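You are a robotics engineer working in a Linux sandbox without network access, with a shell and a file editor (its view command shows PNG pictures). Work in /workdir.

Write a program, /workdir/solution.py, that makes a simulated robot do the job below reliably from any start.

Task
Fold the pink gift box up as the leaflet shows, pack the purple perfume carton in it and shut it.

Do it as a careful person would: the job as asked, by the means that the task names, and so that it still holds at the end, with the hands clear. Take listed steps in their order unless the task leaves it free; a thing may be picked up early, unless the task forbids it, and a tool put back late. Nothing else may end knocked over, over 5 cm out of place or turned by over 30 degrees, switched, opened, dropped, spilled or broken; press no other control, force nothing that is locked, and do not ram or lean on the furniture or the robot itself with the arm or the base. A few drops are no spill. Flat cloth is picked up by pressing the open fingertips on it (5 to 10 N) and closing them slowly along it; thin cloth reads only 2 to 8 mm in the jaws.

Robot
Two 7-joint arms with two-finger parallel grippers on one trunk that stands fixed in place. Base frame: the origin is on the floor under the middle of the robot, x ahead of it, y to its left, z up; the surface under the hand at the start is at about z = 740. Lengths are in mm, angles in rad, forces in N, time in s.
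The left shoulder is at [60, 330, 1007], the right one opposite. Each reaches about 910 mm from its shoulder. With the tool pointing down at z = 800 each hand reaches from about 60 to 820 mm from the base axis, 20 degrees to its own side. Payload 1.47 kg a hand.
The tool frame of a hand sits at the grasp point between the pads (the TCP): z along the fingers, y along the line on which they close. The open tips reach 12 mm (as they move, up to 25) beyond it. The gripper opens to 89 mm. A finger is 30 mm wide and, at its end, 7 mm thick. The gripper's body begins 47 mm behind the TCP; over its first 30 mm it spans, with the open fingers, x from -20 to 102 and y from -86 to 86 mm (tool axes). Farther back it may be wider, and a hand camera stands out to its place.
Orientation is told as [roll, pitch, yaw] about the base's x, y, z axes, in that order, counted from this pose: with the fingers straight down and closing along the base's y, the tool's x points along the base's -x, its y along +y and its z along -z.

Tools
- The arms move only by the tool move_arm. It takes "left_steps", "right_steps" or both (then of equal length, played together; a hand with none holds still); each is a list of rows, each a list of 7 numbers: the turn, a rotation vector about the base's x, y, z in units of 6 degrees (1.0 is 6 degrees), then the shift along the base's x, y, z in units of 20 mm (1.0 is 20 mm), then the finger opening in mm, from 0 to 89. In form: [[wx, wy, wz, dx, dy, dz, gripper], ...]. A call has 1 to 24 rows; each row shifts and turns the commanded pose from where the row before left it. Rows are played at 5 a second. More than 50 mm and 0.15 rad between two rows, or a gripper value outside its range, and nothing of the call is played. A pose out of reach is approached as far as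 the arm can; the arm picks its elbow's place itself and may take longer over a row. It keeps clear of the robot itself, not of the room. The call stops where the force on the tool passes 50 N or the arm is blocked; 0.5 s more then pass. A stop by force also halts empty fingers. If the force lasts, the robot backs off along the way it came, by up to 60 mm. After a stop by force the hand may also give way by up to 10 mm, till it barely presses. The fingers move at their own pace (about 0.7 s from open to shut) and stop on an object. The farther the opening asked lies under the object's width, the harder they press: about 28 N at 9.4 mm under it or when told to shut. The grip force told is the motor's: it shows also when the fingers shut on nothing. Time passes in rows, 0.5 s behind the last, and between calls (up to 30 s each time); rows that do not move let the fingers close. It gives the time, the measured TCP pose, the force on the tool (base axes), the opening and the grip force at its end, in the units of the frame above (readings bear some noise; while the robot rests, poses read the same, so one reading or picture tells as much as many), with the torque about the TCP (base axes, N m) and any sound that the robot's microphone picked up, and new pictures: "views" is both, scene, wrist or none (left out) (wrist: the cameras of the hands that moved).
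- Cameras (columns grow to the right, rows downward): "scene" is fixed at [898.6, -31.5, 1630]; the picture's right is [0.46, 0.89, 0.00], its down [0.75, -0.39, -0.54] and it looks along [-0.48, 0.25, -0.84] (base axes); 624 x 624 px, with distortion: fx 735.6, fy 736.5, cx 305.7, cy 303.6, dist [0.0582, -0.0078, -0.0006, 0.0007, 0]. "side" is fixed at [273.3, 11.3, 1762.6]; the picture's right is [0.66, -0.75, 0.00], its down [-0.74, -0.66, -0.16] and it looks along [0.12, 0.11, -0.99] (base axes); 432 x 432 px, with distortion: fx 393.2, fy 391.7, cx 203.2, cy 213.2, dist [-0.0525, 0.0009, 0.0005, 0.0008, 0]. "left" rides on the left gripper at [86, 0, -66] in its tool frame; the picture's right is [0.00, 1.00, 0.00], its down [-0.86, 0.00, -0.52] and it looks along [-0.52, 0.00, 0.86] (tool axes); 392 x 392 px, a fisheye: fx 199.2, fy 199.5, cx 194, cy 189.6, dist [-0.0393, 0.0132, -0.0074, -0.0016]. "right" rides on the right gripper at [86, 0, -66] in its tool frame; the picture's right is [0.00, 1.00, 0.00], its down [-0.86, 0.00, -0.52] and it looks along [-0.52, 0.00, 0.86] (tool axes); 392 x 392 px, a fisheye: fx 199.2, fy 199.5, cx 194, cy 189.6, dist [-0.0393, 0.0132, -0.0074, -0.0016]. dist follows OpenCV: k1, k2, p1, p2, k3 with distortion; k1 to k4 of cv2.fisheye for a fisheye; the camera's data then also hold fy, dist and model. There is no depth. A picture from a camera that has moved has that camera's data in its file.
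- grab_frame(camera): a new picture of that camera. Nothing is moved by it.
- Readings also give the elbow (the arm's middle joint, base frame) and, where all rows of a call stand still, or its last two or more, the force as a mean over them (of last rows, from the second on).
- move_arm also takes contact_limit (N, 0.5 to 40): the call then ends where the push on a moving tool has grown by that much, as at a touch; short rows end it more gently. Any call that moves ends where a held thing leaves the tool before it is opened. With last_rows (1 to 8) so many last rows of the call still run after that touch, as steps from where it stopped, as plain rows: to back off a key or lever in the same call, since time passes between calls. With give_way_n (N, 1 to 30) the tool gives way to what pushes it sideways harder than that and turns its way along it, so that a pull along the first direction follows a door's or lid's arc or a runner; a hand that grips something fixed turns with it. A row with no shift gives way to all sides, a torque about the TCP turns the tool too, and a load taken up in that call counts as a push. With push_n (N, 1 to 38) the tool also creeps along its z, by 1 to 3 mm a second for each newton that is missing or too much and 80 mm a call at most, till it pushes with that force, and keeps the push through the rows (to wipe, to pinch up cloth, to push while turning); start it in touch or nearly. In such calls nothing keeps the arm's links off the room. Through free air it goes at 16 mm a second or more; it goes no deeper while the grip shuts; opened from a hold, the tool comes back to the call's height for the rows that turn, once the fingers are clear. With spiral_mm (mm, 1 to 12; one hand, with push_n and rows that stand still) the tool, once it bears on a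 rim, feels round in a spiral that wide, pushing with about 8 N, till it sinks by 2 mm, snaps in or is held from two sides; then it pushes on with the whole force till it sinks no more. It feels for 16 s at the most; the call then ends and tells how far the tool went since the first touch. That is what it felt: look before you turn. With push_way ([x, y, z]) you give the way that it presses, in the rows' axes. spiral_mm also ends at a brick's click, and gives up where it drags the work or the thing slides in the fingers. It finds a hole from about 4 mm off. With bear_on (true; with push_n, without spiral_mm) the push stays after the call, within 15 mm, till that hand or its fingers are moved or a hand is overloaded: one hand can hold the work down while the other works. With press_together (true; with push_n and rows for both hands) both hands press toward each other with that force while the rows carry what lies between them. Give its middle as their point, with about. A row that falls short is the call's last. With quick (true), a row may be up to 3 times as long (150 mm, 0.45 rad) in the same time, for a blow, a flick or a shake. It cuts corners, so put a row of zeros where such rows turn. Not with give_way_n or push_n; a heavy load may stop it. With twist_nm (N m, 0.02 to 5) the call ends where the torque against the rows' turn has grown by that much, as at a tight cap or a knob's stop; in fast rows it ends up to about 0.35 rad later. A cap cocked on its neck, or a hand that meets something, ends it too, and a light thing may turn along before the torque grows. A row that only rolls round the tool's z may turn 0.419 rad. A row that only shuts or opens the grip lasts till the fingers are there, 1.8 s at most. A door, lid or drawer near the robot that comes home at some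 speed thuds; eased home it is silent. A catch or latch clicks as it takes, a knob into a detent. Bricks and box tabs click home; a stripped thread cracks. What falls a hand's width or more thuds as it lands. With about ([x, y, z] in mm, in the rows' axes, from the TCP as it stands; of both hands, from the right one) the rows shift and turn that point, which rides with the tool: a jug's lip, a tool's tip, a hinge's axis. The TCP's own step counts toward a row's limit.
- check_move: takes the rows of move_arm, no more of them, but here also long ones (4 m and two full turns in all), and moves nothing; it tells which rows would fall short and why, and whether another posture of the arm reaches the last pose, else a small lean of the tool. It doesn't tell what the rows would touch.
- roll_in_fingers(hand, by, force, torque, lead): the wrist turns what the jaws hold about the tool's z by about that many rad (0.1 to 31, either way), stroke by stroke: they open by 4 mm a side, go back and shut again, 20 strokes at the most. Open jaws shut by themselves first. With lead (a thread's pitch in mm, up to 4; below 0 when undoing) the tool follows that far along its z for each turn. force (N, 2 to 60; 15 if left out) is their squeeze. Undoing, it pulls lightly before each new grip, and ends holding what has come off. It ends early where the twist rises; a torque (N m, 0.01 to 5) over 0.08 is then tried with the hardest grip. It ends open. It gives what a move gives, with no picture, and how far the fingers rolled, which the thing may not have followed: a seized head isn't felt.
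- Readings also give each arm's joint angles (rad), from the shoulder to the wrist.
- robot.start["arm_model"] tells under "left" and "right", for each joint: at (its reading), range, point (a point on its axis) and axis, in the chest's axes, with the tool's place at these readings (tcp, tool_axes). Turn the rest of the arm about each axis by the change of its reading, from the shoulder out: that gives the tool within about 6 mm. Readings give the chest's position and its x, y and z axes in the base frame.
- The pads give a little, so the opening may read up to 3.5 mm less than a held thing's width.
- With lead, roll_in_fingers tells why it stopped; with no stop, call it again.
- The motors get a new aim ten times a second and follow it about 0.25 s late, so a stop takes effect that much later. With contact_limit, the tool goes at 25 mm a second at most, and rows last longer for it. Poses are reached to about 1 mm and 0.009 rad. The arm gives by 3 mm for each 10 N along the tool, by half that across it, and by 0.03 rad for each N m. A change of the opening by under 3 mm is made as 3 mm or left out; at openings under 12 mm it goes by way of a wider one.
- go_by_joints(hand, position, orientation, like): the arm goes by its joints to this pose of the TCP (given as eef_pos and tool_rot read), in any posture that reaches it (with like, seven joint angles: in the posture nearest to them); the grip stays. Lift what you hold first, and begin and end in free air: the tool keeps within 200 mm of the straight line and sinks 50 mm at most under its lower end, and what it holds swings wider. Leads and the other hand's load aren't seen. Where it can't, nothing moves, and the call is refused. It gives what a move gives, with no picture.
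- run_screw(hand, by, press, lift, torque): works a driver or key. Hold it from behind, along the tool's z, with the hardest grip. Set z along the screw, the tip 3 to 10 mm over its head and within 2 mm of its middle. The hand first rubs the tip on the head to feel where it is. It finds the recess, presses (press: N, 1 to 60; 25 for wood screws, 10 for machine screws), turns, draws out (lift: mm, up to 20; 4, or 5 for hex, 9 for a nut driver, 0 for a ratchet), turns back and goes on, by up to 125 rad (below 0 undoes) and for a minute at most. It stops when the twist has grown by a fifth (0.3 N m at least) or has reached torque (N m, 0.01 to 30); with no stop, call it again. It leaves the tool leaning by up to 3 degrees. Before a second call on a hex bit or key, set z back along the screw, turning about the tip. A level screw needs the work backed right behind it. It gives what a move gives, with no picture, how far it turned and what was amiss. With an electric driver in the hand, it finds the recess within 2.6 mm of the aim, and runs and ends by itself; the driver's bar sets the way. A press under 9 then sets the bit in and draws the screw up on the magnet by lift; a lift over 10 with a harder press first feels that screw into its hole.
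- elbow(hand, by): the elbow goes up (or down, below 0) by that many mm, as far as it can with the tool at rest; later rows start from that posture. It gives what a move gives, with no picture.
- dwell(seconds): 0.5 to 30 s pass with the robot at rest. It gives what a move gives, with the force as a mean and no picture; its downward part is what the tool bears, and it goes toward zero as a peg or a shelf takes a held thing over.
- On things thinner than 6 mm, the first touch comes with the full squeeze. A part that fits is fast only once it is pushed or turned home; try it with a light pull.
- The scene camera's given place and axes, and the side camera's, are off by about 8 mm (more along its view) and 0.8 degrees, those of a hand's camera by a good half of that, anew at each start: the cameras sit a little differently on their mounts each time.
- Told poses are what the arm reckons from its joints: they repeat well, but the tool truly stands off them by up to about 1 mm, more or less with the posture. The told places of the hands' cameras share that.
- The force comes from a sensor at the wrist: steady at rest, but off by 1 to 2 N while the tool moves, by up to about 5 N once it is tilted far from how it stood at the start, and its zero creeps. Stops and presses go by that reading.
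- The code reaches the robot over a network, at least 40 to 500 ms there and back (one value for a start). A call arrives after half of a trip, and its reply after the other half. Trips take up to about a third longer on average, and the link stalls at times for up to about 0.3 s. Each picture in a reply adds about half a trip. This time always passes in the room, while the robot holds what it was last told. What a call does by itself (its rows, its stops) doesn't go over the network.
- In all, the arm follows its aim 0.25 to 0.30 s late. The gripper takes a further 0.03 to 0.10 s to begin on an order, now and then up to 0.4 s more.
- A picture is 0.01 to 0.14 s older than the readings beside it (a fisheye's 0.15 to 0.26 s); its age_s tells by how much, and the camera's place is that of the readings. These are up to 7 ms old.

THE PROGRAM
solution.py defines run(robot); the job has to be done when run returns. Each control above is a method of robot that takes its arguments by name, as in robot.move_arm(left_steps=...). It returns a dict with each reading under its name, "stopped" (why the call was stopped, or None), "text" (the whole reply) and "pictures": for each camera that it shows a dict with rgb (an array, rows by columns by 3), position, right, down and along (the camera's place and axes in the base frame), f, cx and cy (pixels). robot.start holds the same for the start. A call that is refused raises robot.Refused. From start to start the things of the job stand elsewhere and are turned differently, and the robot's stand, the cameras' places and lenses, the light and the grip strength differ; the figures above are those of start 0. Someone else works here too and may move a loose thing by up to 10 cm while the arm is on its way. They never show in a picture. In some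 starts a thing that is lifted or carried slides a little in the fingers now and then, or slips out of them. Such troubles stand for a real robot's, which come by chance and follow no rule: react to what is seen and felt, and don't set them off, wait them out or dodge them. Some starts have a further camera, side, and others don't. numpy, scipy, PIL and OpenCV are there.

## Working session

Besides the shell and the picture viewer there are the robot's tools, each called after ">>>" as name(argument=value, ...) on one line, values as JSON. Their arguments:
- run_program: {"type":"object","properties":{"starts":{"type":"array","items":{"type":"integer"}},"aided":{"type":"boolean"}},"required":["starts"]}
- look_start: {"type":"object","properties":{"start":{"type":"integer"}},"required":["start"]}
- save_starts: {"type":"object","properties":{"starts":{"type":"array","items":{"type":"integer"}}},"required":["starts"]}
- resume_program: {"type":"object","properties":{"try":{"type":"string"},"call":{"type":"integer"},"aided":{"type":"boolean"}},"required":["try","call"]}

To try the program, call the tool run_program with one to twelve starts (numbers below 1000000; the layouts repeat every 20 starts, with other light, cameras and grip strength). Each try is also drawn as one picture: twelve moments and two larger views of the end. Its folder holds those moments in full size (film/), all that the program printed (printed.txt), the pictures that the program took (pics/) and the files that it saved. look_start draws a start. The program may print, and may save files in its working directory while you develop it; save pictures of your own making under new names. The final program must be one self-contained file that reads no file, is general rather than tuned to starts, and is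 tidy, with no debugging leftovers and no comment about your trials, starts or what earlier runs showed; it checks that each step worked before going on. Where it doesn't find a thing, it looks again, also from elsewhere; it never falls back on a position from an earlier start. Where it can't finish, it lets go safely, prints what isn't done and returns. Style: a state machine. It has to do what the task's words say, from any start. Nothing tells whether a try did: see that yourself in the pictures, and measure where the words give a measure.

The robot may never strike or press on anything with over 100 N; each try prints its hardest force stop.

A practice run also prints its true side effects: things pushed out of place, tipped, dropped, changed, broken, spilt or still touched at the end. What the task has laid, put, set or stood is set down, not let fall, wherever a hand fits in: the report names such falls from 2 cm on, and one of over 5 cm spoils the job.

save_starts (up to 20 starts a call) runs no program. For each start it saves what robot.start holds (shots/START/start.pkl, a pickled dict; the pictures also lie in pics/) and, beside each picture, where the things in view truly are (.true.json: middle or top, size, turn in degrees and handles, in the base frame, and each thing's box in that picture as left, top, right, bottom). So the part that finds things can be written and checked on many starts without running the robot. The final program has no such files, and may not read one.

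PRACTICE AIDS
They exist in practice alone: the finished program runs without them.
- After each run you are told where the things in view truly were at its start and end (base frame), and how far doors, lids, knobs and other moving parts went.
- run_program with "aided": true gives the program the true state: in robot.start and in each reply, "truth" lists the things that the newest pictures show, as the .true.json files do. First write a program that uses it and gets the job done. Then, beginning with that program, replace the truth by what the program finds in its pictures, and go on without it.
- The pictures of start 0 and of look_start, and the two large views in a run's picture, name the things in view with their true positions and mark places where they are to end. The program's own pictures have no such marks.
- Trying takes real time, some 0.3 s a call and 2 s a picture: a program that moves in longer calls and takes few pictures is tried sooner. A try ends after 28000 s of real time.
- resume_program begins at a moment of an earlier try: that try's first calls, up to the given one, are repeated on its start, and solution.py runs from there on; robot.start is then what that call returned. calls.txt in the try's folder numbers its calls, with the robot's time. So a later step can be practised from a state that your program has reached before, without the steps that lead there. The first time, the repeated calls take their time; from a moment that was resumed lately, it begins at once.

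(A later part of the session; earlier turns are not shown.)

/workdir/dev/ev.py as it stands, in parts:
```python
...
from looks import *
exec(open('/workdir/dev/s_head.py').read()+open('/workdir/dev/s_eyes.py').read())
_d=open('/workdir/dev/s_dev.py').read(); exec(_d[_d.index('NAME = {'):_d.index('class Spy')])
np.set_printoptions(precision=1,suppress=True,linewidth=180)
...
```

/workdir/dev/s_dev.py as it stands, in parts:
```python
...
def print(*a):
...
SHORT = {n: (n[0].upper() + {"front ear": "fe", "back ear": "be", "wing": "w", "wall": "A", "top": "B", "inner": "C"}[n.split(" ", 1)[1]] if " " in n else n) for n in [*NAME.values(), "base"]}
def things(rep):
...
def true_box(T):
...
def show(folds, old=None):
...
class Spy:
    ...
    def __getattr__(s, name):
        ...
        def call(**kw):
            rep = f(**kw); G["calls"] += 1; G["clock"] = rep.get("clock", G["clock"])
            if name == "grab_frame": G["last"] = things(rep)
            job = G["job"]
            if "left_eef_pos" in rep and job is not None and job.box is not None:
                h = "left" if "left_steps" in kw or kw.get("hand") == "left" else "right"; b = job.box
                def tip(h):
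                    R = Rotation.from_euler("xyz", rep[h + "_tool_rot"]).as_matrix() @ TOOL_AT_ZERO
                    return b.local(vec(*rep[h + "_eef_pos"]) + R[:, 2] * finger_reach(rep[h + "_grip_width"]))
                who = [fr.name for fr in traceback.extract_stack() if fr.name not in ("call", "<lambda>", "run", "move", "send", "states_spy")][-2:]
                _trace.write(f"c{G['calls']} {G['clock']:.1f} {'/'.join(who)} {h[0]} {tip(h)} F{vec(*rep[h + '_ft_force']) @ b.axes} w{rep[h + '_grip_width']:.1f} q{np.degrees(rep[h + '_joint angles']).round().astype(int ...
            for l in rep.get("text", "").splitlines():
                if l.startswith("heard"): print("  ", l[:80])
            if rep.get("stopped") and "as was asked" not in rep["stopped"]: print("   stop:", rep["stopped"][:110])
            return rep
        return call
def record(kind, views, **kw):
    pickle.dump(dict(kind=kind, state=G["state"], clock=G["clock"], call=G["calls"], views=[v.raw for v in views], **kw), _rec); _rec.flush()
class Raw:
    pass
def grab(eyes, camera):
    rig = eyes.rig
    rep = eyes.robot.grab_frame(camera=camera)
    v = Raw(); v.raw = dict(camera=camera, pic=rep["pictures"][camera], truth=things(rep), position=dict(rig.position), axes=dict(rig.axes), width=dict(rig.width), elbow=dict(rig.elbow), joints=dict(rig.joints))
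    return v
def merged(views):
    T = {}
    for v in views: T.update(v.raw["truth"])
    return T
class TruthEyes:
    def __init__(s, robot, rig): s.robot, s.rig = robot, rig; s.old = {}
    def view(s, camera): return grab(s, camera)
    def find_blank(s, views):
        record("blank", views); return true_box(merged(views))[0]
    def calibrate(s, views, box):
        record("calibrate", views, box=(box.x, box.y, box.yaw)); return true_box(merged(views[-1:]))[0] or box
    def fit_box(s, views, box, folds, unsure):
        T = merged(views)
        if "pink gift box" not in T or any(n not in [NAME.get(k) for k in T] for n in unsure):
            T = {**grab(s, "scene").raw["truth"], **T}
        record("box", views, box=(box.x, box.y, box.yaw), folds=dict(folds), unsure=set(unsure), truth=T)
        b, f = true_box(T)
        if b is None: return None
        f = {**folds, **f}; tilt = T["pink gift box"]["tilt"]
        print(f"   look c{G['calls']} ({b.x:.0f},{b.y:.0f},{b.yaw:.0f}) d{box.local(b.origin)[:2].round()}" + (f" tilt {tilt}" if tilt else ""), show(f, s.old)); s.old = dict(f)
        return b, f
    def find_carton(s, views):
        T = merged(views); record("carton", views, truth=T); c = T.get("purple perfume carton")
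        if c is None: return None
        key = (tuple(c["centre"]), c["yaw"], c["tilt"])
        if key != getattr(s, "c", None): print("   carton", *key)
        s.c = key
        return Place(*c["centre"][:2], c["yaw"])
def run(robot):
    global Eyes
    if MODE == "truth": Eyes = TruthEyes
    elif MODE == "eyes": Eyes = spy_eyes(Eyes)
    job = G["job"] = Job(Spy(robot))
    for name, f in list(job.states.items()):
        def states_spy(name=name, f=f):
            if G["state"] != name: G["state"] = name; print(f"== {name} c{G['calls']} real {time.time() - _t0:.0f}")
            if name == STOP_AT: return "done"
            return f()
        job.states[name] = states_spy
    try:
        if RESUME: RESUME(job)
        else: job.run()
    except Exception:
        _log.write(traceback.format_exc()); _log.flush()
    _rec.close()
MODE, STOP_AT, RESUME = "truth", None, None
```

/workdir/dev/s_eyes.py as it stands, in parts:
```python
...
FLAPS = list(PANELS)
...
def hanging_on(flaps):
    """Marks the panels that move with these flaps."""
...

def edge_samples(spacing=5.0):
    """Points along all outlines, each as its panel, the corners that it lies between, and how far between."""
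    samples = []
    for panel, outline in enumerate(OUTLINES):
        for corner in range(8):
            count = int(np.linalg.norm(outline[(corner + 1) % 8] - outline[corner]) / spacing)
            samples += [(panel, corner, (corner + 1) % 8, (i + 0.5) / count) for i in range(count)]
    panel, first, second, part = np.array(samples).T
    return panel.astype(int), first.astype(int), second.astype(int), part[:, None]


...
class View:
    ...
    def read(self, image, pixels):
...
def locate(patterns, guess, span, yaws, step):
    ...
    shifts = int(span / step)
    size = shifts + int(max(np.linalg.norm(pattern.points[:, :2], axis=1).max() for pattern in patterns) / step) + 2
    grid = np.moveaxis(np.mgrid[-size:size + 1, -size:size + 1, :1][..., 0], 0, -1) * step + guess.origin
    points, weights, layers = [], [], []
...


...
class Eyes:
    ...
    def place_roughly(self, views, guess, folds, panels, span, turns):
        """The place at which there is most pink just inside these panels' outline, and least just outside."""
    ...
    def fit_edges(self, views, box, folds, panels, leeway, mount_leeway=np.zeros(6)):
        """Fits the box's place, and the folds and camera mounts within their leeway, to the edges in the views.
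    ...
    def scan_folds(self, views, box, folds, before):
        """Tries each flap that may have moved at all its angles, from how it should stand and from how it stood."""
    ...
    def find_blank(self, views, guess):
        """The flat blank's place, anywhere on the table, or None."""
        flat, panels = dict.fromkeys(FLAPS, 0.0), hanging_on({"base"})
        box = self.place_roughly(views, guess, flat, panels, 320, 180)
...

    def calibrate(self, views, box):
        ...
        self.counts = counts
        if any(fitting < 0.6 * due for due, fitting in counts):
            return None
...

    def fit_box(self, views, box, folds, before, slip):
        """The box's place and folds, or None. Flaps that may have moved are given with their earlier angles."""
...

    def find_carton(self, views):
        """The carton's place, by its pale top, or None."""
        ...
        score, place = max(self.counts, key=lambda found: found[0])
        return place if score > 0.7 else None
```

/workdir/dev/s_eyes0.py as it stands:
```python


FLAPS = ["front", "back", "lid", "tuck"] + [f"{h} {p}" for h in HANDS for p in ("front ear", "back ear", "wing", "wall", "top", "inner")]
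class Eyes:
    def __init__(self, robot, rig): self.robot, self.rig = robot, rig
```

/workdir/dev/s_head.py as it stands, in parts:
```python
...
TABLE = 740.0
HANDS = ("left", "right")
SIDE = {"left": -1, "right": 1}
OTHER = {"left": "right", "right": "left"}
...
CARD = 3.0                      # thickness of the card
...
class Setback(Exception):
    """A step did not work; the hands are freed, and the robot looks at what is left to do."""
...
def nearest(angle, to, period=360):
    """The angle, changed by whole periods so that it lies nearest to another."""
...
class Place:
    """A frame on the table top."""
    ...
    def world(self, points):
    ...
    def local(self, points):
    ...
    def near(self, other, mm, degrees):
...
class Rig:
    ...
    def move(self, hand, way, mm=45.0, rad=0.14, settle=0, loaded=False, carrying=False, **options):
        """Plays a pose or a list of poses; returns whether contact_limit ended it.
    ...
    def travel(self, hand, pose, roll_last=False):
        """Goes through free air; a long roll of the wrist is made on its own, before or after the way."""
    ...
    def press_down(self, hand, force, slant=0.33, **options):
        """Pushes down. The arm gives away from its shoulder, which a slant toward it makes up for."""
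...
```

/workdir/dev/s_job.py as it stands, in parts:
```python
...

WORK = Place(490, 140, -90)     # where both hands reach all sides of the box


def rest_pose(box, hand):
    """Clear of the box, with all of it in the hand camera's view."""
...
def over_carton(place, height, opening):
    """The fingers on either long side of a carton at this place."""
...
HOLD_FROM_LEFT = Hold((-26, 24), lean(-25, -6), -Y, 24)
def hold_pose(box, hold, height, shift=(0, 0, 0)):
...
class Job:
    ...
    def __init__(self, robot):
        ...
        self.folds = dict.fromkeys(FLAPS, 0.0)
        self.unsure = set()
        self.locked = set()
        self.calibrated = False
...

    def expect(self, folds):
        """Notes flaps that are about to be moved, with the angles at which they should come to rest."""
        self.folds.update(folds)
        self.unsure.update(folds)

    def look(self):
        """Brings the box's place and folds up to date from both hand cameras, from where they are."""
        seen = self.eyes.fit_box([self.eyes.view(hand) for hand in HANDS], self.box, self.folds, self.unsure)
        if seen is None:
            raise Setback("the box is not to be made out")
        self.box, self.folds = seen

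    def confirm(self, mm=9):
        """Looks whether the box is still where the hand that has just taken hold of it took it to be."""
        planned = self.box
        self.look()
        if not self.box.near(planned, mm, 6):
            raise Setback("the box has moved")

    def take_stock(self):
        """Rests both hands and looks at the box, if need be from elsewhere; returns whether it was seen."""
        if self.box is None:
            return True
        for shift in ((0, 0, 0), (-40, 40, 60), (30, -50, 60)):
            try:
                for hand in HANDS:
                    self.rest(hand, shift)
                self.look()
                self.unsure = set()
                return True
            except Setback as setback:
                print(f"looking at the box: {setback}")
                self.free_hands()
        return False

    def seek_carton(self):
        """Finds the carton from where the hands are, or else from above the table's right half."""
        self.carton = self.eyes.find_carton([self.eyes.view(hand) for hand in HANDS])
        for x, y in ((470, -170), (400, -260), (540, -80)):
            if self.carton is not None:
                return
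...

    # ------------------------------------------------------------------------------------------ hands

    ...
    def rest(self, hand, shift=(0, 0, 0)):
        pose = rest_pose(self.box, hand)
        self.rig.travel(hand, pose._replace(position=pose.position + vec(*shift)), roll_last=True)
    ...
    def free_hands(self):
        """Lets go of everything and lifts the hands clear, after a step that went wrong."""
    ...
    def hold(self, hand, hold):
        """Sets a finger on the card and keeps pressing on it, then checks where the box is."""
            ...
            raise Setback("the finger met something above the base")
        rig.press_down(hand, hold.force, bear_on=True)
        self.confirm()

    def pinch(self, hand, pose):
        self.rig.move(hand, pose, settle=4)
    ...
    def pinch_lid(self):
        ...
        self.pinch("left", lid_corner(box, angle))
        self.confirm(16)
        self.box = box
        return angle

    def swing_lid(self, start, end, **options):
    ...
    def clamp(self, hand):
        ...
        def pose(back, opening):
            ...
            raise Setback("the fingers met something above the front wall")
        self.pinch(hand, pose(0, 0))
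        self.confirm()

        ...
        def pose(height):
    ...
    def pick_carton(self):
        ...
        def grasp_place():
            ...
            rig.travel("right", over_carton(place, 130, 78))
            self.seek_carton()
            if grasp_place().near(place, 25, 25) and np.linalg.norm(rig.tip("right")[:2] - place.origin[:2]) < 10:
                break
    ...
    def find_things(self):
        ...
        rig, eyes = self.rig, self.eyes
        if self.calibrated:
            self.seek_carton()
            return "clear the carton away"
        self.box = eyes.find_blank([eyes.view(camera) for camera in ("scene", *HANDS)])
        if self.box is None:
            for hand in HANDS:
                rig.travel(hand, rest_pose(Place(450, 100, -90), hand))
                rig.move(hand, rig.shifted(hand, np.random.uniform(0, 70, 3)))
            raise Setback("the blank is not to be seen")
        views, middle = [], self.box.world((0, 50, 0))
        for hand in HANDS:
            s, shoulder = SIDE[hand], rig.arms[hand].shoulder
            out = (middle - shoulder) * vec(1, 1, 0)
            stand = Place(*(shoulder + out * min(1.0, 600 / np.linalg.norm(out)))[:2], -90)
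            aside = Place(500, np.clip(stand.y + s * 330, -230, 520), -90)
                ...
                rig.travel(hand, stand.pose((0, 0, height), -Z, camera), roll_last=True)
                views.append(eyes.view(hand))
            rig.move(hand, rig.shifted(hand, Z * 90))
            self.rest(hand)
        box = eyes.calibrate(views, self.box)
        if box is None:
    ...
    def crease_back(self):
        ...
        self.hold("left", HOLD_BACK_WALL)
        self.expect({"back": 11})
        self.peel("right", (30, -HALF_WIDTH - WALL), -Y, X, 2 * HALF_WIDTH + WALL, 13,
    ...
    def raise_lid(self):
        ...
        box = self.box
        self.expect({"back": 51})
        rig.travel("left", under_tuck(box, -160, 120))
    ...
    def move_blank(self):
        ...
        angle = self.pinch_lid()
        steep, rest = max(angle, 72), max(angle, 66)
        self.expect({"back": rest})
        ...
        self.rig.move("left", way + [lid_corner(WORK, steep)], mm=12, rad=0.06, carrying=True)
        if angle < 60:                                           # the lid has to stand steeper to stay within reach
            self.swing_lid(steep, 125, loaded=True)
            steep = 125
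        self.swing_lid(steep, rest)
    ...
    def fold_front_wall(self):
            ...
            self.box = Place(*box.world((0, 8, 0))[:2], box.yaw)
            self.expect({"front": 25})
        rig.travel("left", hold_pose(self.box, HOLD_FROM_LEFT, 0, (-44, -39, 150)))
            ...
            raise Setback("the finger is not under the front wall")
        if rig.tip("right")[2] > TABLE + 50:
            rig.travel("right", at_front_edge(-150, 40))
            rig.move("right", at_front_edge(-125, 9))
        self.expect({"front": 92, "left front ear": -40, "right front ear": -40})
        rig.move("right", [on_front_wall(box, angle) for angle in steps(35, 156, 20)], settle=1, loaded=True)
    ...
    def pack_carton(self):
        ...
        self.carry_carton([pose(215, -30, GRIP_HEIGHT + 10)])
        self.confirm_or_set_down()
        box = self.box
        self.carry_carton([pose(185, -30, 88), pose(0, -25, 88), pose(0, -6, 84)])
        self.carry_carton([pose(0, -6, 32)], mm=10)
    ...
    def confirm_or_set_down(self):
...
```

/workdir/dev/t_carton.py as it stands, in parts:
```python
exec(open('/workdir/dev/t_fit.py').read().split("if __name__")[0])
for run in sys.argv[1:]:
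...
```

```bash
cd /workdir; python3 - <<'EOF'
p='dev/s_job.py'; s=open(p).read()
def rep(a,b,n=1):
    global s
    assert s.count(a)==n,(a,s.count(a)); s=s.replace(a,b)
rep("        self.unsure = set()\n        self.locked","        self.before = {}            # flaps that may have moved since both hands last looked, with their angles then\n        self.locked")
a=s.index("    def expect(self, folds):"); b=s.index("    # ------------------------------------------------------------------------------------------ hands")
s=s[:a]+'''    def expect(self, folds):
        """Notes flaps that are about to be moved, with the angles at which they should come to rest."""
        self.before = {**{name: self.folds[name] for name in folds}, **self.before}
        self.folds.update(folds)

    def look(self, hands=HANDS, leeway=5.0):
        """Brings the box's place and folds up to date from the cameras of hands that are at rest."""
        seen = self.eyes.fit_box(self.eyes.views(hands), self.box, self.folds, self.before, leeway)
        if seen is None:
            raise Setback("the box is not to be made out")
        self.box, self.folds = seen

    def confirm(self, hand, mm=7.0):
        """One hand looks at the folds, and whether the box is still where the other took it to be."""
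        planned = self.box
        self.look([hand], leeway=mm / 14)
        if not self.box.near(planned, mm, 5):
            raise Setback("the box has moved")
        self.box = planned

    def take_stock(self):
        """Rests both hands and looks at the box, if need be from elsewhere; returns whether it was seen."""
        if self.box is None:
            return True
        for shift in LOOKOUTS:
            try:
                for hand in HANDS:
                    self.rest(hand, shift)
                self.look()
                self.before = {}
                return True
            except Setback as setback:
                print(f"looking at the box: {setback}")
                self.free_hands()
        return False

    def seek_carton(self, hands=HANDS):
        """Finds the carton from where the hands are, or else from above the table's right half."""
        self.carton = self.eyes.find_carton(self.eyes.views(hands))
        for x, y in ((470, -190), (400, -260), (540, -80)):
            if self.carton is not None:
                return
            self.rig.travel("right", over_carton(Place(x, y, 90), 190, 78))
            self.carton = self.eyes.find_carton(self.eyes.views(["right"]))
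        if self.carton is None:
            raise Setback("the carton is not to be seen")

'''+s[b:]
rep('''where both hands reach all sides of the box
''','''where both hands reach all sides of the box
LOOKOUTS = ((0, 0, 0), (-40, 40, 60), (30, -50, 60))     # shifts of the rest poses, for looking from elsewhere
''')
rep('''        rig.press_down(hand, hold.force, bear_on=True)
        self.confirm()''','''        rig.press_down(hand, hold.force, bear_on=True)
        self.folds["base"] = 0.0
        self.confirm(OTHER[hand])''')
rep('''        self.confirm(16)
        self.box = box
        return angle''','''        self.confirm("right", 16)
        return angle''')
rep('''        self.pinch(hand, pose(0, 0))
        self.confirm()''','''        self.pinch(hand, pose(0, 0))
        self.confirm(OTHER[hand])''')
rep('''            self.seek_carton()
            if grasp_place()''','''            self.seek_carton(["right"])
            if grasp_place()''')
a=s.index("        if self.calibrated:\n"); b=s.index("            s, shoulder = SIDE[hand]")
s=s[:a]+'''        if self.calibrated:
            return "clear the carton away"
        for shift in LOOKOUTS:
            for hand in HANDS:
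                self.rest(hand, shift)
            views = eyes.views()
            self.box = eyes.find_blank(views, WORK)
            if self.box is not None:
                break
        else:
            raise Setback("the blank is not to be seen")
        middle = self.box.world((0, 50, 0))
        for hand in HANDS:
'''+s[b:]
rep("views.append(eyes.view(hand))","views += eyes.views([hand])")
rep("pose = rest_pose(self.box, hand)","pose = rest_pose(self.box or WORK, hand)")
rep('self.expect({"back": 11})','self.expect({"back": 11, "base": 0})')
rep('self.expect({"back": 51})','self.expect({"back": 51, "base": 0})')
rep("steep, rest = max(angle, 72), max(angle, 66)","steep, rest = max(angle, 72), max(angle, 62)")
rep('''            self.swing_lid(steep, 125, loaded=True)
            steep = 125''','''            self.swing_lid(steep, 130, loaded=True)
            steep = 130''')
rep("if angle < 60:  ","if angle < 58:  ")
a=s.index('            self.expect({"front": 25})'); b=s.index('        if rig.tip("right")[2] > TABLE + 50:')
s=s[:a]+'''            self.expect({"front": 20, "base": 2})
            self.rest("left")
            self.look(["left"])
            if self.folds["front"] + 3 * self.folds["base"] < 10:
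                raise Setback("the finger is not under the front wall")
        box = self.box
        rig.travel("left", hold_pose(box, HOLD_FROM_LEFT, 0, (-44, -39, 150)))
        rig.move("left", hold_pose(box, HOLD_FROM_LEFT, 0, (0, -14, 38)), settle=1)
        rig.move("left", hold_pose(box, HOLD_FROM_LEFT, CARD + 1), mm=4, settle=1)
        rig.press_down("left", HOLD_FROM_LEFT.force, bear_on=True)
'''+s[b:]
rep('''self.expect({"front": 92, "left front ear"''','''self.expect({"front": 92, "base": 0, "left front ear"''')
rep('''                self.rest(hand)
                self.confirm()''','''                self.rest(hand)
                self.confirm(hand)''')
rep('''            self.rest(hand)
            self.confirm()''','''            self.rest(hand)
            self.confirm(hand)''')
rep('''        try:
            self.confirm()
''','''        try:
            self.confirm("left")
''')
rep('''        self.confirm_or_set_down()
        box = self.box
''','''        self.confirm_or_set_down()
''')
open(p,'w').write(s)

p='dev/s_eyes.py'; s=open(p).read()
a=s.index("    def fit_box("); b=s.index("    def find_carton(")
s=s[:a]+'''    def fit_box(self, views, box, folds, before, mm):
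        """The box's place and folds, or None.

        Flaps that may have moved are given with their earlier angles, and mm tells how well the place is known.
        """
        still = ~hanging_on(set(before) - {"base"})
        leeway = {name: 0.3 if name.endswith("top") else 2.0 for name in FLAPS}
        leeway.update(place=mm, base=2.0 * ("base" in before))
        rough = self.place_roughly(views, box, folds, still, 130, 42)
        if not rough.near(box, 8, 4):
            box, leeway["place"] = rough, 10.0
        box, folds, _, _ = self.fit_edges(views, box, folds, still, leeway)
        for moved in (before, {**folds, **before}):              # if the fit is poor, any flap may have moved
            scanned = self.scan_folds(views, box, folds, moved) if moved else folds
            place, angles, _, counts = self.fit_edges(views, box, scanned, EVERY_PANEL, leeway)
            due, fitting = counts.sum(0)
            self.counts, self.last = counts, (place, angles)
            if fitting > max(0.6 * due, 40):
                return place, angles
        return None

'''+s[b:]
s=s.replace('hanging_on({"base"})','EVERY_PANEL')
s=s.replace('''def edge_samples(''','''EVERY_PANEL = hanging_on({"base"})


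def edge_samples(''')
rep("return place if score > 0.7 else None","return place if score > 0.65 else None")
open(p,'w').write(s)

p='dev/s_dev.py'; s=open(p).read()
a=s.index("def record("); b=s.index("def run(robot):")
s=s[:a]+'''def record(kind, views, **kw):
    pickle.dump(dict(kind=kind, state=G["state"], clock=G["clock"], call=G["calls"], views=[v.raw for v in views], **kw), _rec); _rec.flush()
def merged(views):
    T = {}
    for v in views: T.update(v.raw["truth"])
    return T
def spy_eyes(Real):
    class SpyEyes(Real):
        old = {}
        def views(s, hands=HANDS):
            rig = s.rig; G["pics"] = []; out = Real.views(s, hands)
            for v, (pic, T) in zip(out, G["pics"]):
                v.raw = dict(camera=v.hand, pic=pic, truth=T, position=dict(rig.position), axes=dict(rig.axes), width=dict(rig.width), joints=dict(rig.joints))
            return out
        def err(s, T, b):
            tb = true_box(T)[0]
            return "" if tb is None or b is None else f" err{tb.local(b.origin)[:2]}{nearest(b.yaw - tb.yaw, 0):.1f}"
        def find_blank(s, views, guess):
            b = Real.find_blank(s, views, guess); record("blank", views)
            print("   blank", b and f"({b.x:.0f},{b.y:.0f},{b.yaw:.0f})", s.err(merged(views), b)); return b
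        def calibrate(s, views, box):
            b = Real.calibrate(s, views, box); record("calibrate", views, box=(box.x, box.y, box.yaw))
            print("   calibrate", b and f"({b.x:.0f},{b.y:.0f},{b.yaw:.0f})", s.err(merged(views), b), " ".join(f"{f / max(d, 1):.2f}" for d, f in s.counts), *s.mounts.values()); return b
        def fit_box(s, views, box, folds, before, mm):
            t = time.time(); r = Real.fit_box(s, views, box, dict(folds), dict(before), mm); t = time.time() - t; T = merged(views); b, f = r or s.last
            record("box", views, box=(box.x, box.y, box.yaw), folds=dict(folds), before=dict(before), unsure=set(before), mm=mm, truth=T, mounts=dict(s.mounts), result=r and ((b.x, b.y, b.yaw), f))
            tf = true_box(T)[1]; due, fit = s.counts.sum(0)
            bad = " ".join(f"{SHORT[n]}={f[n]:.0f}/{tf[n]:.0f}" for n in tf if abs(f[n] - tf[n]) > (4.5 if n in ("back", "lid", "base") else 12))
            print(f"   look{len(views)} c{G['calls']} {'' if r else 'NONE '}({b.x:.0f},{b.y:.0f},{b.yaw:.0f}) d{box.local(b.origin)[:2].round()} {fit}/{due}{s.err(T, b)}", show(f, s.old), ("BAD " + bad) if bad else "", f"{t:.0f}s" if t > 3 else ""); s.old = dict(f)
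            return r
        def find_carton(s, views):
            p = Real.find_carton(s, views); T = merged(views); record("carton", views, truth=T); c = T.get("purple perfume carton")
            print("   carton", p and f"({p.x:.0f},{p.y:.0f},{p.yaw:.0f})", [x[0] for x in s.counts], c and (*c["centre"], c["yaw"], c["tilt"])); return p
    return SpyEyes
'''+s[b:]
rep('''            if name == "grab_frame": G["last"] = things(rep)''','''            if name == "grab_frame": G["pics"].append((rep["pictures"][kw["camera"]], things(rep)))''')
rep('''    if MODE == "truth": Eyes = TruthEyes
    elif MODE == "eyes": Eyes = spy_eyes(Eyes)
''','''    Eyes = spy_eyes(Eyes)
''')
rep('MODE, STOP_AT, RESUME = "truth", None, None','STOP_AT, RESUME = None, None')
rep('''if "left_eef_pos" in rep and job is not None and job.box is not None:''','''if "left_eef_pos" in rep and job is not None and name != "dwell":''')
rep('''; b = job.box
''','''; b = job.box or WORK
''')
open(p,'w').write(s)
EOF
sed -n '/def find_things/,/def clear_carton/p' dev/s_job.py; cat dev/dry.py | head -70
```

```text
    def find_things(self):
        """Finds the blank, then learns from several views of it how the hand cameras really sit."""
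        rig, eyes = self.rig, self.eyes
        if self.calibrated:
            return "clear the carton away"
        for shift in LOOKOUTS:
            for hand in HANDS:
                self.rest(hand, shift)
            views = eyes.views()
            self.box = eyes.find_blank(views, WORK)
            if self.box is not None:
                break
        else:
            raise Setback("the blank is not to be seen")
        middle = self.box.world((0, 50, 0))
        for hand in HANDS:
            s, shoulder = SIDE[hand], rig.arms[hand].shoulder
            out = (middle - shoulder) * vec(1, 1, 0)
            stand = Place(*(shoulder + out * min(1.0, 600 / np.linalg.norm(out)))[:2], -90)
            aside = Place(500, np.clip(stand.y + s * 330, -230, 520), -90)
            rig.travel(OTHER[hand], aside.pose((0, 0, 220), -Z, Y), roll_last=True)
            for camera, height in ((-Y, 180), (-s * X, 110), (Y, 180), (s * X, 110)):
                rig.travel(hand, stand.pose((0, 0, height), -Z, camera), roll_last=True)
                views += eyes.views([hand])
            rig.move(hand, rig.shifted(hand, Z * 90))
            self.rest(hand)
        box = eyes.calibrate(views, self.box)
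        if box is None:
            raise Setback("the views of the blank do not agree")
        self.box, self.calibrated = box, True

    def clear_carton(self):
import sys, pickle, json, traceback, os
import numpy as np
os.chdir('/tmp')
src=''.join(open('/workdir/dev/'+f).read() for f in ('s_head.py','s_eyes0.py','s_job.py'))
exec(src)
def truth(i):
    T={}
    for c in ('scene','side','left','right'):
        for t in json.load(open(f'/workdir/shots/{i}/pics/000_{c}.true.json'))['things']: T[t['name']]=t
    return T
class Fake:
    class Refused(Exception): pass
    def __init__(s,i):
        s.start=pickle.load(open(f'/workdir/shots/{i}/start.pkl','rb')); s.rep=dict(s.start); s.rows=0; s.bad={}
        s.arm={h:Arm(s.start['arm_model'][h],vec(0,0,1007)) for h in HANDS}
        s.p={h:vec(*s.start[h+'_eef_pos']) for h in HANDS}; s.R={h:Rotation.from_euler('xyz',s.start[h+'_tool_rot']).as_matrix()@TOOL_AT_ZERO for h in HANDS}
        s.q={h:vec(*s.start[h+'_joint angles']) for h in HANDS}; s.elb=0
    def go_by_joints(s,hand,position,orientation,like):
        h=hand; s.p[h]=vec(*position); s.R[h]=Rotation.from_euler('xyz',orientation).as_matrix()@TOOL_AT_ZERO; s.q[h]=vec(*like); s.rows+=15
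        s.rep={**s.rep,h+'_eef_pos':s.p[h],h+'_tool_rot':orientation,h+'_joint angles':s.q[h],'stopped':None}; return s.rep
    def move_arm(s,left_steps=None,right_steps=None,**kw):
        h='left' if left_steps else 'right'; rows=np.array(left_steps or right_steps); assert 1<=len(rows)<=24
        who=[f.name for f in traceback.extract_stack() if f.name not in('move','send','run','<lambda>','<module>','move_arm','main')]
        k=3 if kw.get('quick') else 1
        for n,r in enumerate(rows):
            assert np.linalg.norm(r[:3])*np.radians(6)<=0.15*k and np.linalg.norm(r[3:6])*20<=50*k and 0<=r[6]<=89,(who,r)
            s.p[h]=s.p[h]+r[3:6]*20; s.R[h]=Rotation.from_rotvec(r[:3]*np.radians(6)).as_matrix()@s.R[h]; s.rows+=1
            if n%3==2 or n==len(rows)-1 or k>1:
                s.q[h],e=s.arm[h].solve(s.p[h],s.R[h],s.q[h],rounds=12,pull=0.1)
                if e>0.02: key=h[0]+':'+'/'.join(who[:3]); s.bad[key]=max(s.bad.get(key,(0,))[0],round(e,2)),tuple(int(v) for v in np.degrees(s.q[h]))
                if h=='right':
                    ey=s.arm[h].forward(s.q[h])[2][3][1]
                    if ey<s.elb: s.elb=ey; s.elbw=who[:2]
        s.rows+=2.5
        w=rows[-1][6]
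        if w==48: w=52
        if w==0 and any(x in who for x in('pinch',)): w=3.0
        s.rep={**s.rep,h+'_eef_pos':s.p[h],h+'_tool_rot':Rotation.from_matrix(s.R[h]@TOOL_AT_ZERO).as_euler('xyz'),h+'_grip_width':w,h+'_joint angles':s.q[h],h+'_ft_force':vec(9,0,0) if 'push_n' in kw else vec(0,0,0),'stopped':None,'text':''}
        if 'roll_in' in who: s.rep['text']='heard: click'
        return s.rep
def main(i):
    T=truth(i); b=T['pink gift box']; c=T['purple perfume carton']; r=Fake(i); job=Job(r)
    class E:
        carton=Place(*c['centre'][:2],c['yaw'])
        def view(s,cam): return None
        def find_blank(s,v): return Place(*b['centre'][:2],b['yaw'])
        def calibrate(s,v,box): return box
        def fit_box(s,v,box,folds,unsure): return box,folds
        def find_carton(s,v): return s.carton
    job.eyes=E(); sd=job.set_carton_down
    def down():
        sd(); t=job.rig.tip('right'); a=job.rig.axes['right'][:,0]; job.eyes.carton=Place(t[0],t[1],np.degrees(np.arctan2(a[1],a[0])))
    job.set_carton_down=down
    seq=[]
    for name,f in list(job.states.items()):
        def g(name=name,f=f):
            out=f()
            if not out and name.split()[0] in('clear','turn','move'): seq.append(f"{name.split()[0]}({job.box.x:.0f},{job.box.y:.0f},{job.box.yaw:.0f})" if name[0]!='c' else f'park({job.eyes.carton.x:.0f},{job.eyes.carton.y:.0f})')
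            return out
        job.states[name]=g
    job.run(); print(i,b['centre'][:2],b['yaw'],' '.join(seq),f't={r.rows/5:.0f} elbow {r.elb:.0f}',r.elbw)
    for k,v in r.bad.items():
        if v[0]>0.12: print('    ',k,float(v[0]),v[1])
for i in map(int,sys.argv[1:]): main(i)
```

```bash
cd /workdir; python3 - <<'EOF'
p='dev/s_eyes.py'; s=open(p).read()
s=s.replace("axis=1).max() for pattern in patterns)","axis=1).max(initial=0) for pattern in patterns)")
s=s.replace("if any(fitting < 0.6 * due for due, fitting in counts):","if any(fitting < 0.5 * due for due, fitting in counts):")
open(p,'w').write(s)
p='dev/dry.py'; s=open(p).read()
s=s.replace("'s_eyes0.py'","'s_eyes.py'").replace("def view(s,cam): return None","def views(s,hands=HANDS): return []").replace("def find_blank(s,v):","def find_blank(s,v,g):").replace("def fit_box(s,v,box,folds,unsure): return box,folds","def fit_box(s,v,box,folds,before,mm): return box,folds")
open(p,'w').write(s)
p='dev/t_fit.py'; s=open(p).read()
open('dev/t_fit_old.py','w').write(s)
EOF
python3 dev/dry.py 0 11 2>&1 | tail -20; dev/build
python3 dev/t_fit.py 064_start15 | cut -c1-150
```

```text
Done: the box is folded up, packed and shut.
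0 [391.0, 222.0] -70.0 park(378,-266) move(490,140,-90) t=676 elbow -366 ['g', 'clear_carton']
     l:g/fold_ears/hold 0.14 (5, 13, 11, 132, 22, 32, 173)
     l:g/fold_side/roll_in 0.26 (64, 22, -49, 131, 27, 37, 173)
Done: the box is folded up, packed and shut.
11 [413.0, -12.0] -79.0 move(490,140,-90) t=658 elbow -487 ['g', 'find_things']
     l:g/fold_ears/hold 0.14 (5, 13, 11, 132, 22, 32, 173)
     l:g/fold_side/roll_in 0.26 (64, 22, -49, 131, 27, 37, 173)
start15 37 ack the carton  [-1.2 -1.2] -0.7 [[214, 200]] 0.3s lid=-23/-29
start15 40 shut the lid  [-3.1 -0.2] 0.0 [[187, 178], [159, 107]] 0.6s 
```

>>> run_program(starts=[0,1,2,3,4,5,6,8,9,10,11,13], aided=true)

```text
start 0: the program ran to its end; ended at 679 s after 318 calls; force stops 0; side effects: none; picture: runs/065_start0/film.png
truly, at the start (base frame, mm): pink gift box middle [391.0, 222.0, 741.0], turned -70.0 degrees; purple perfume carton middle [378.0, -50.0, 758.0], turned -135.0 degrees; pink gift box inside top [395.0, 223.0, 743.0], turned -70.0 degrees; pink gift box left back ear middle [425.0, 356.0, 741.0], turned to 0.0 degrees (shut 90.0, open 0.0); pink gift box left inner wall middle [328.0, 390.0, 741.0], turned to 0.0 degrees (shut 90.0, open 0.0); pink gift box left lid wing middle [506.0, 373.0, 741.0], turned to 0.0 degrees (shut 90.0, open 0.0); pink gift box left wall top middle [339.0, 362.0, 741.0], turned to 0.0 degrees (shut 90.0, open 0.0); pink gift box right inner wall middle [454.0, 54.0, 741.0], turned to 0.0 degrees (shut 90.0, open 0.0); pink gift box left outer wall middle [349.0, 334.0, 741.0], turned to -0.0 degrees (shut 90.0, open 0.0); pink gift box right wall top middle [444.0, 81.0, 741.0], turned to 0.0 degrees (shut 90.0, open 0.0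); pink gift box right outer wall middle [433.0, 109.0, 741.0], turned to -0.0 degrees (shut 90.0, open 0.0); pink gift box right front ear middle [357.0, 88.0, 741.0], turned to -0.0 degrees (shut 90.0, open 0.0); pink gift box right back ear middle [505.0, 143.0, 741.0], turned to 0.0 degrees (shut 90.0, open 0.0); pink gift box left front ear middle [277.0, 300.0, 741.0], turned to -0.0 degrees (shut 90.0, open 0.0); pink gift box lid middle [540.0, 278.0, 741.0], turned to -0.0 degrees (shut 90.0, open 0.0); pink gift box back wall middle [467.0, 250.0, 741.0], turned to -0.0 degrees (shut 90.0, open 0.0)
truly, at the end (base frame, mm): pink gift box middle [504.0, 135.0, 741.0], turned -87.0 degrees; purple perfume carton middle [378.0, -267.0, 758.0], turned -135.0 degrees; pink gift box inside top [508.0, 135.0, 743.0], turned -87.0 degrees; pink gift box tuck flap middle [581.0, 138.0, 921.0], turned to -0.0 degrees (shut 90.0, open 0.0); pink gift box lid middle [571.0, 138.0, 846.0], turned to -1.1 degrees (shut 90.0, open 0.0); pink gift box left lid wing middle [565.0, 239.0, 847.0], turned to 0.1 degrees (shut 90.0, open 0.0); pink gift box front wall middle [449.0, 132.0, 768.0], turned to 88.9 degrees (shut 90.0, open 0.0); pink gift box back wall middle [561.0, 137.0, 768.0], turned to 83.4 degrees (shut 90.0, open 0.0); pink gift box right lid wing middle [576.0, 37.0, 847.0], turned to 0.1 degrees (shut 90.0, open 0.0); pink gift box left front ear middle [429.0, 239.0, 766.0], turned to -39.3 degrees (shut 90.0, open 0.0); pink gift box left back ear middle [564.0, 249.0, 765.0], turned to -23.6 degrees (shut 90.0, open 0.0); pink gift box left outer wall middle [497.0, 254.0, 742.0], turned to 0.0 degrees (shut 90.0, open 0.0); pink gift box left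 wall top middle [496.0, 284.0, 742.0], turned to -0.0 degrees (shut 90.0, open 0.0); pink gift box right front ear middle [440.0, 23.0, 766.0], turned to -39.3 degrees (shut 90.0, open 0.0); pink gift box left inner wall middle [494.0, 313.0, 742.0], turned to -0.0 degrees (shut 90.0, open 0.0); pink gift box right back ear middle [576.0, 27.0, 765.0], turned to -25.4 degrees (shut 90.0, open 0.0)
truly, parts that move: pink gift box left back ear turns from 90 (shut) to 0 (open) degrees: 0 at the start, -44.1 to 0.2 on the way, -23.6 at the end; pink gift box left inner wall turns from 90 (shut) to 0 (open) degrees: 0 at the start, 0 to 0 on the way, -0 at the end; pink gift box left lid wing turns from 90 (shut) to 0 (open) degrees: 0 at the start, -0.5 to 0.5 on the way, 0.1 at the end; pink gift box left wall top turns from 90 (shut) to 0 (open) degrees: 0 at the start, 0 to 0 on the way, -0 at the end; pink gift box right inner wall turns from 90 (shut) to 0 (open) degrees: 0 at the start, 0 to 0 on the way, -0 at the end; pink gift box left outer wall turns from 90 (shut) to 0 (open) degrees: -0 at the start, -0 to 4.1 on the way, 0 at the end; pink gift box right wall top turns from 90 (shut) to 0 (open) degrees: 0 at the start, 0 to 0 on the way, 0 at the end; pink gift box right outer wall turns from 90 (shut) to 0 (open) degrees: -0 at the start, -0 to 4.5 on the way, 0 at the end

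start 1: the program ran to its end; ended at 990 s after 545 calls; force stops 0; side effects: none; picture: runs/065_start1/film.png
truly, at the start (base frame, mm): pink gift box middle [429.0, 80.0, 741.0], turned 27.0 degrees; purple perfume carton middle [372.0, -173.0, 758.0], turned 172.0 degrees; pink gift box inside top [427.0, 83.0, 743.0], turned 27.0 degrees; pink gift box back wall middle [392.0, 152.0, 741.0], turned to -0.0 degrees (shut 90.0, open 0.0); pink gift box right back ear middle [494.0, 202.0, 741.0], turned to 0.0 degrees (shut 90.0, open 0.0); pink gift box lid middle [356.0, 222.0, 741.0], turned to -0.0 degrees (shut 90.0, open 0.0); pink gift box right lid wing middle [446.0, 269.0, 741.0], turned to 0.0 degrees (shut 90.0, open 0.0); pink gift box right outer wall middle [536.0, 134.0, 741.0], turned to -0.0 degrees (shut 90.0, open 0.0); pink gift box right wall top middle [562.0, 148.0, 741.0], turned to 0.0 degrees (shut 90.0, open 0.0); pink gift box front wall middle [465.0, 8.0, 741.0], turned to 0.0 degrees (shut 90.0, open 0.0); pink gift box left front ear middle [364.0, -42.0, 741.0], turned to -0.0 degrees (shut 90.0, open 0.0); pink gift box left back ear middle [292.0, 98.0, 741.0], turned to 0.0 degrees (shut 90.0, open 0.0); pink gift box right inner wall middle [588.0, 161.0, 741.0], turned to 0.0 degrees (shut 90.0, open 0.0); gift box leaflet middle [738.0, 8.0, 873.0], turned -108.0 degrees; pink gift box tuck flap middle [322.0, 289.0, 741.0], turned to -0.0 degrees (shut 90.0, open 0.0); pink gift box left lid wing middle [265.0, 176.0, 741.0], turned to 0.0 degrees (shut 90.0, open 0.0)
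truly, at the end (base frame, mm): pink gift box middle [488.0, 140.0, 741.0], turned -88.0 degrees; purple perfume carton middle [483.0, 135.0, 761.0], turned -89.0 degrees; pink gift box left wall top middle [486.0, 230.0, 794.0], turned to 93.5 degrees (shut 90.0, open 0.0); pink gift box right wall top middle [490.0, 49.0, 794.0], turned to 92.6 degrees (shut 90.0, open 0.0); pink gift box left front ear middle [455.0, 229.0, 767.0], turned to 89.5 degrees (shut 90.0, open 0.0); pink gift box left outer wall middle [485.0, 233.0, 768.0], turned to 89.5 degrees (shut 90.0, open 0.0); pink gift box left lid wing middle [486.0, 221.0, 773.0], turned to 91.2 degrees (shut 90.0, open 0.0); pink gift box right front ear middle [460.0, 49.0, 767.0], turned to 89.5 degrees (shut 90.0, open 0.0); pink gift box right outer wall middle [491.0, 46.0, 768.0], turned to 89.5 degrees (shut 90.0, open 0.0); pink gift box left inner wall middle [486.0, 226.0, 768.0], turned to 85.8 degrees (shut 90.0, open 0.0); pink gift box right lid wing middle [491.0, 59.0, 773.0], turned to 92.5 degrees (shut 90.0, open 0.0); pink gift box right inner wall middle [490.0, 53.0, 768.0], turned to 86.6 degrees (shut 90.0, open 0.0); pink gift box left back ear middle [516.0, 231.0, 766.0], turned to 89.5 degrees (shut 90.0, open 0.0); pink gift box lid middle [489.0, 140.0, 792.0], turned to 91.5 degrees (shut 90.0, open 0.0); pink gift box front wall middle [434.0, 138.0, 768.0], turned to 89.6 degrees (shut 90.0, open 0.0); pink gift box tuck flap middle [437.0, 138.0, 767.0], turned to 88.0 degrees (shut 90.0, open 0.0)
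truly, parts that move: pink gift box back wall turns from 90 (shut) to 0 (open) degrees: -0 at the start, -0 to 156.9 on the way, 90.9 at the end; pink gift box right back ear turns from 90 (shut) to 0 (open) degrees: 0 at the start, -56.1 to 163 on the way, 89.5 at the end; pink gift box lid turns from 90 (shut) to 0 (open) degrees: -0 at the start, -53.5 to 91.5 on the way, 91.5 at the end; pink gift box right lid wing turns from 90 (shut) to 0 (open) degrees: 0 at the start, 0 to 172 on the way, 92.5 at the end; pink gift box right outer wall turns from 90 (shut) to 0 (open) degrees: -0 at the start, -0 to 90.5 on the way, 89.5 at the end; pink gift box right wall top turns from 90 (shut) to 0 (open) degrees: 0 at the start, -0.7 to 98.4 on the way, 92.6 at the end; pink gift box front wall turns from 90 (shut) to 0 (open) degrees: 0 at the start, 0 to 160.9 on the way, 89.6 at the end; pink gift box left front ear turns from 90 (shut) to 0 (open) degrees: -0 at the start, -77.8 to 163.3 on the way, 89.5 at the end

start 2: the program ran to its end; ended at 922 s after 488 calls; force stops 0; side effects: none; picture: runs/065_start2/film.png
truly, at the start (base frame, mm): pink gift box middle [455.0, 133.0, 741.0], turned -44.0 degrees; purple perfume carton middle [473.0, -112.0, 758.0], turned 38.0 degrees; pink gift box inside top [458.0, 136.0, 743.0], turned -44.0 degrees; pink gift box left lid wing middle [494.0, 318.0, 741.0], turned to 0.0 degrees (shut 90.0, open 0.0); pink gift box lid middle [566.0, 247.0, 741.0], turned to -0.0 degrees (shut 90.0, open 0.0); pink gift box tuck flap middle [619.0, 301.0, 741.0], turned to -0.0 degrees (shut 90.0, open 0.0); pink gift box left back ear middle [429.0, 269.0, 741.0], turned to 0.0 degrees (shut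 90.0, open 0.0); pink gift box back wall middle [511.0, 191.0, 741.0], turned to -0.0 degrees (shut 90.0, open 0.0); pink gift box right lid wing middle [640.0, 177.0, 741.0], turned to 0.0 degrees (shut 90.0, open 0.0); pink gift box left outer wall middle [369.0, 216.0, 741.0], turned to -0.0 degrees (shut 90.0, open 0.0); pink gift box left wall top middle [348.0, 237.0, 741.0], turned to 0.0 degrees (shut 90.0, open 0.0); pink gift box right back ear middle [592.0, 110.0, 741.0], turned to 0.0 degrees (shut 90.0, open 0.0); pink gift box left inner wall middle [327.0, 258.0, 741.0], turned to 0.0 degrees (shut 90.0, open 0.0); pink gift box right front ear middle [481.0, -3.0, 741.0], turned to -0.0 degrees (shut 90.0, open 0.0); gift box leaflet middle [857.0, 274.0, 873.0], turned -107.0 degrees; pink gift box right outer wall middle [541.0, 49.0, 741.0], turned to -0.0 degrees (shut 90.0, open 0.0)
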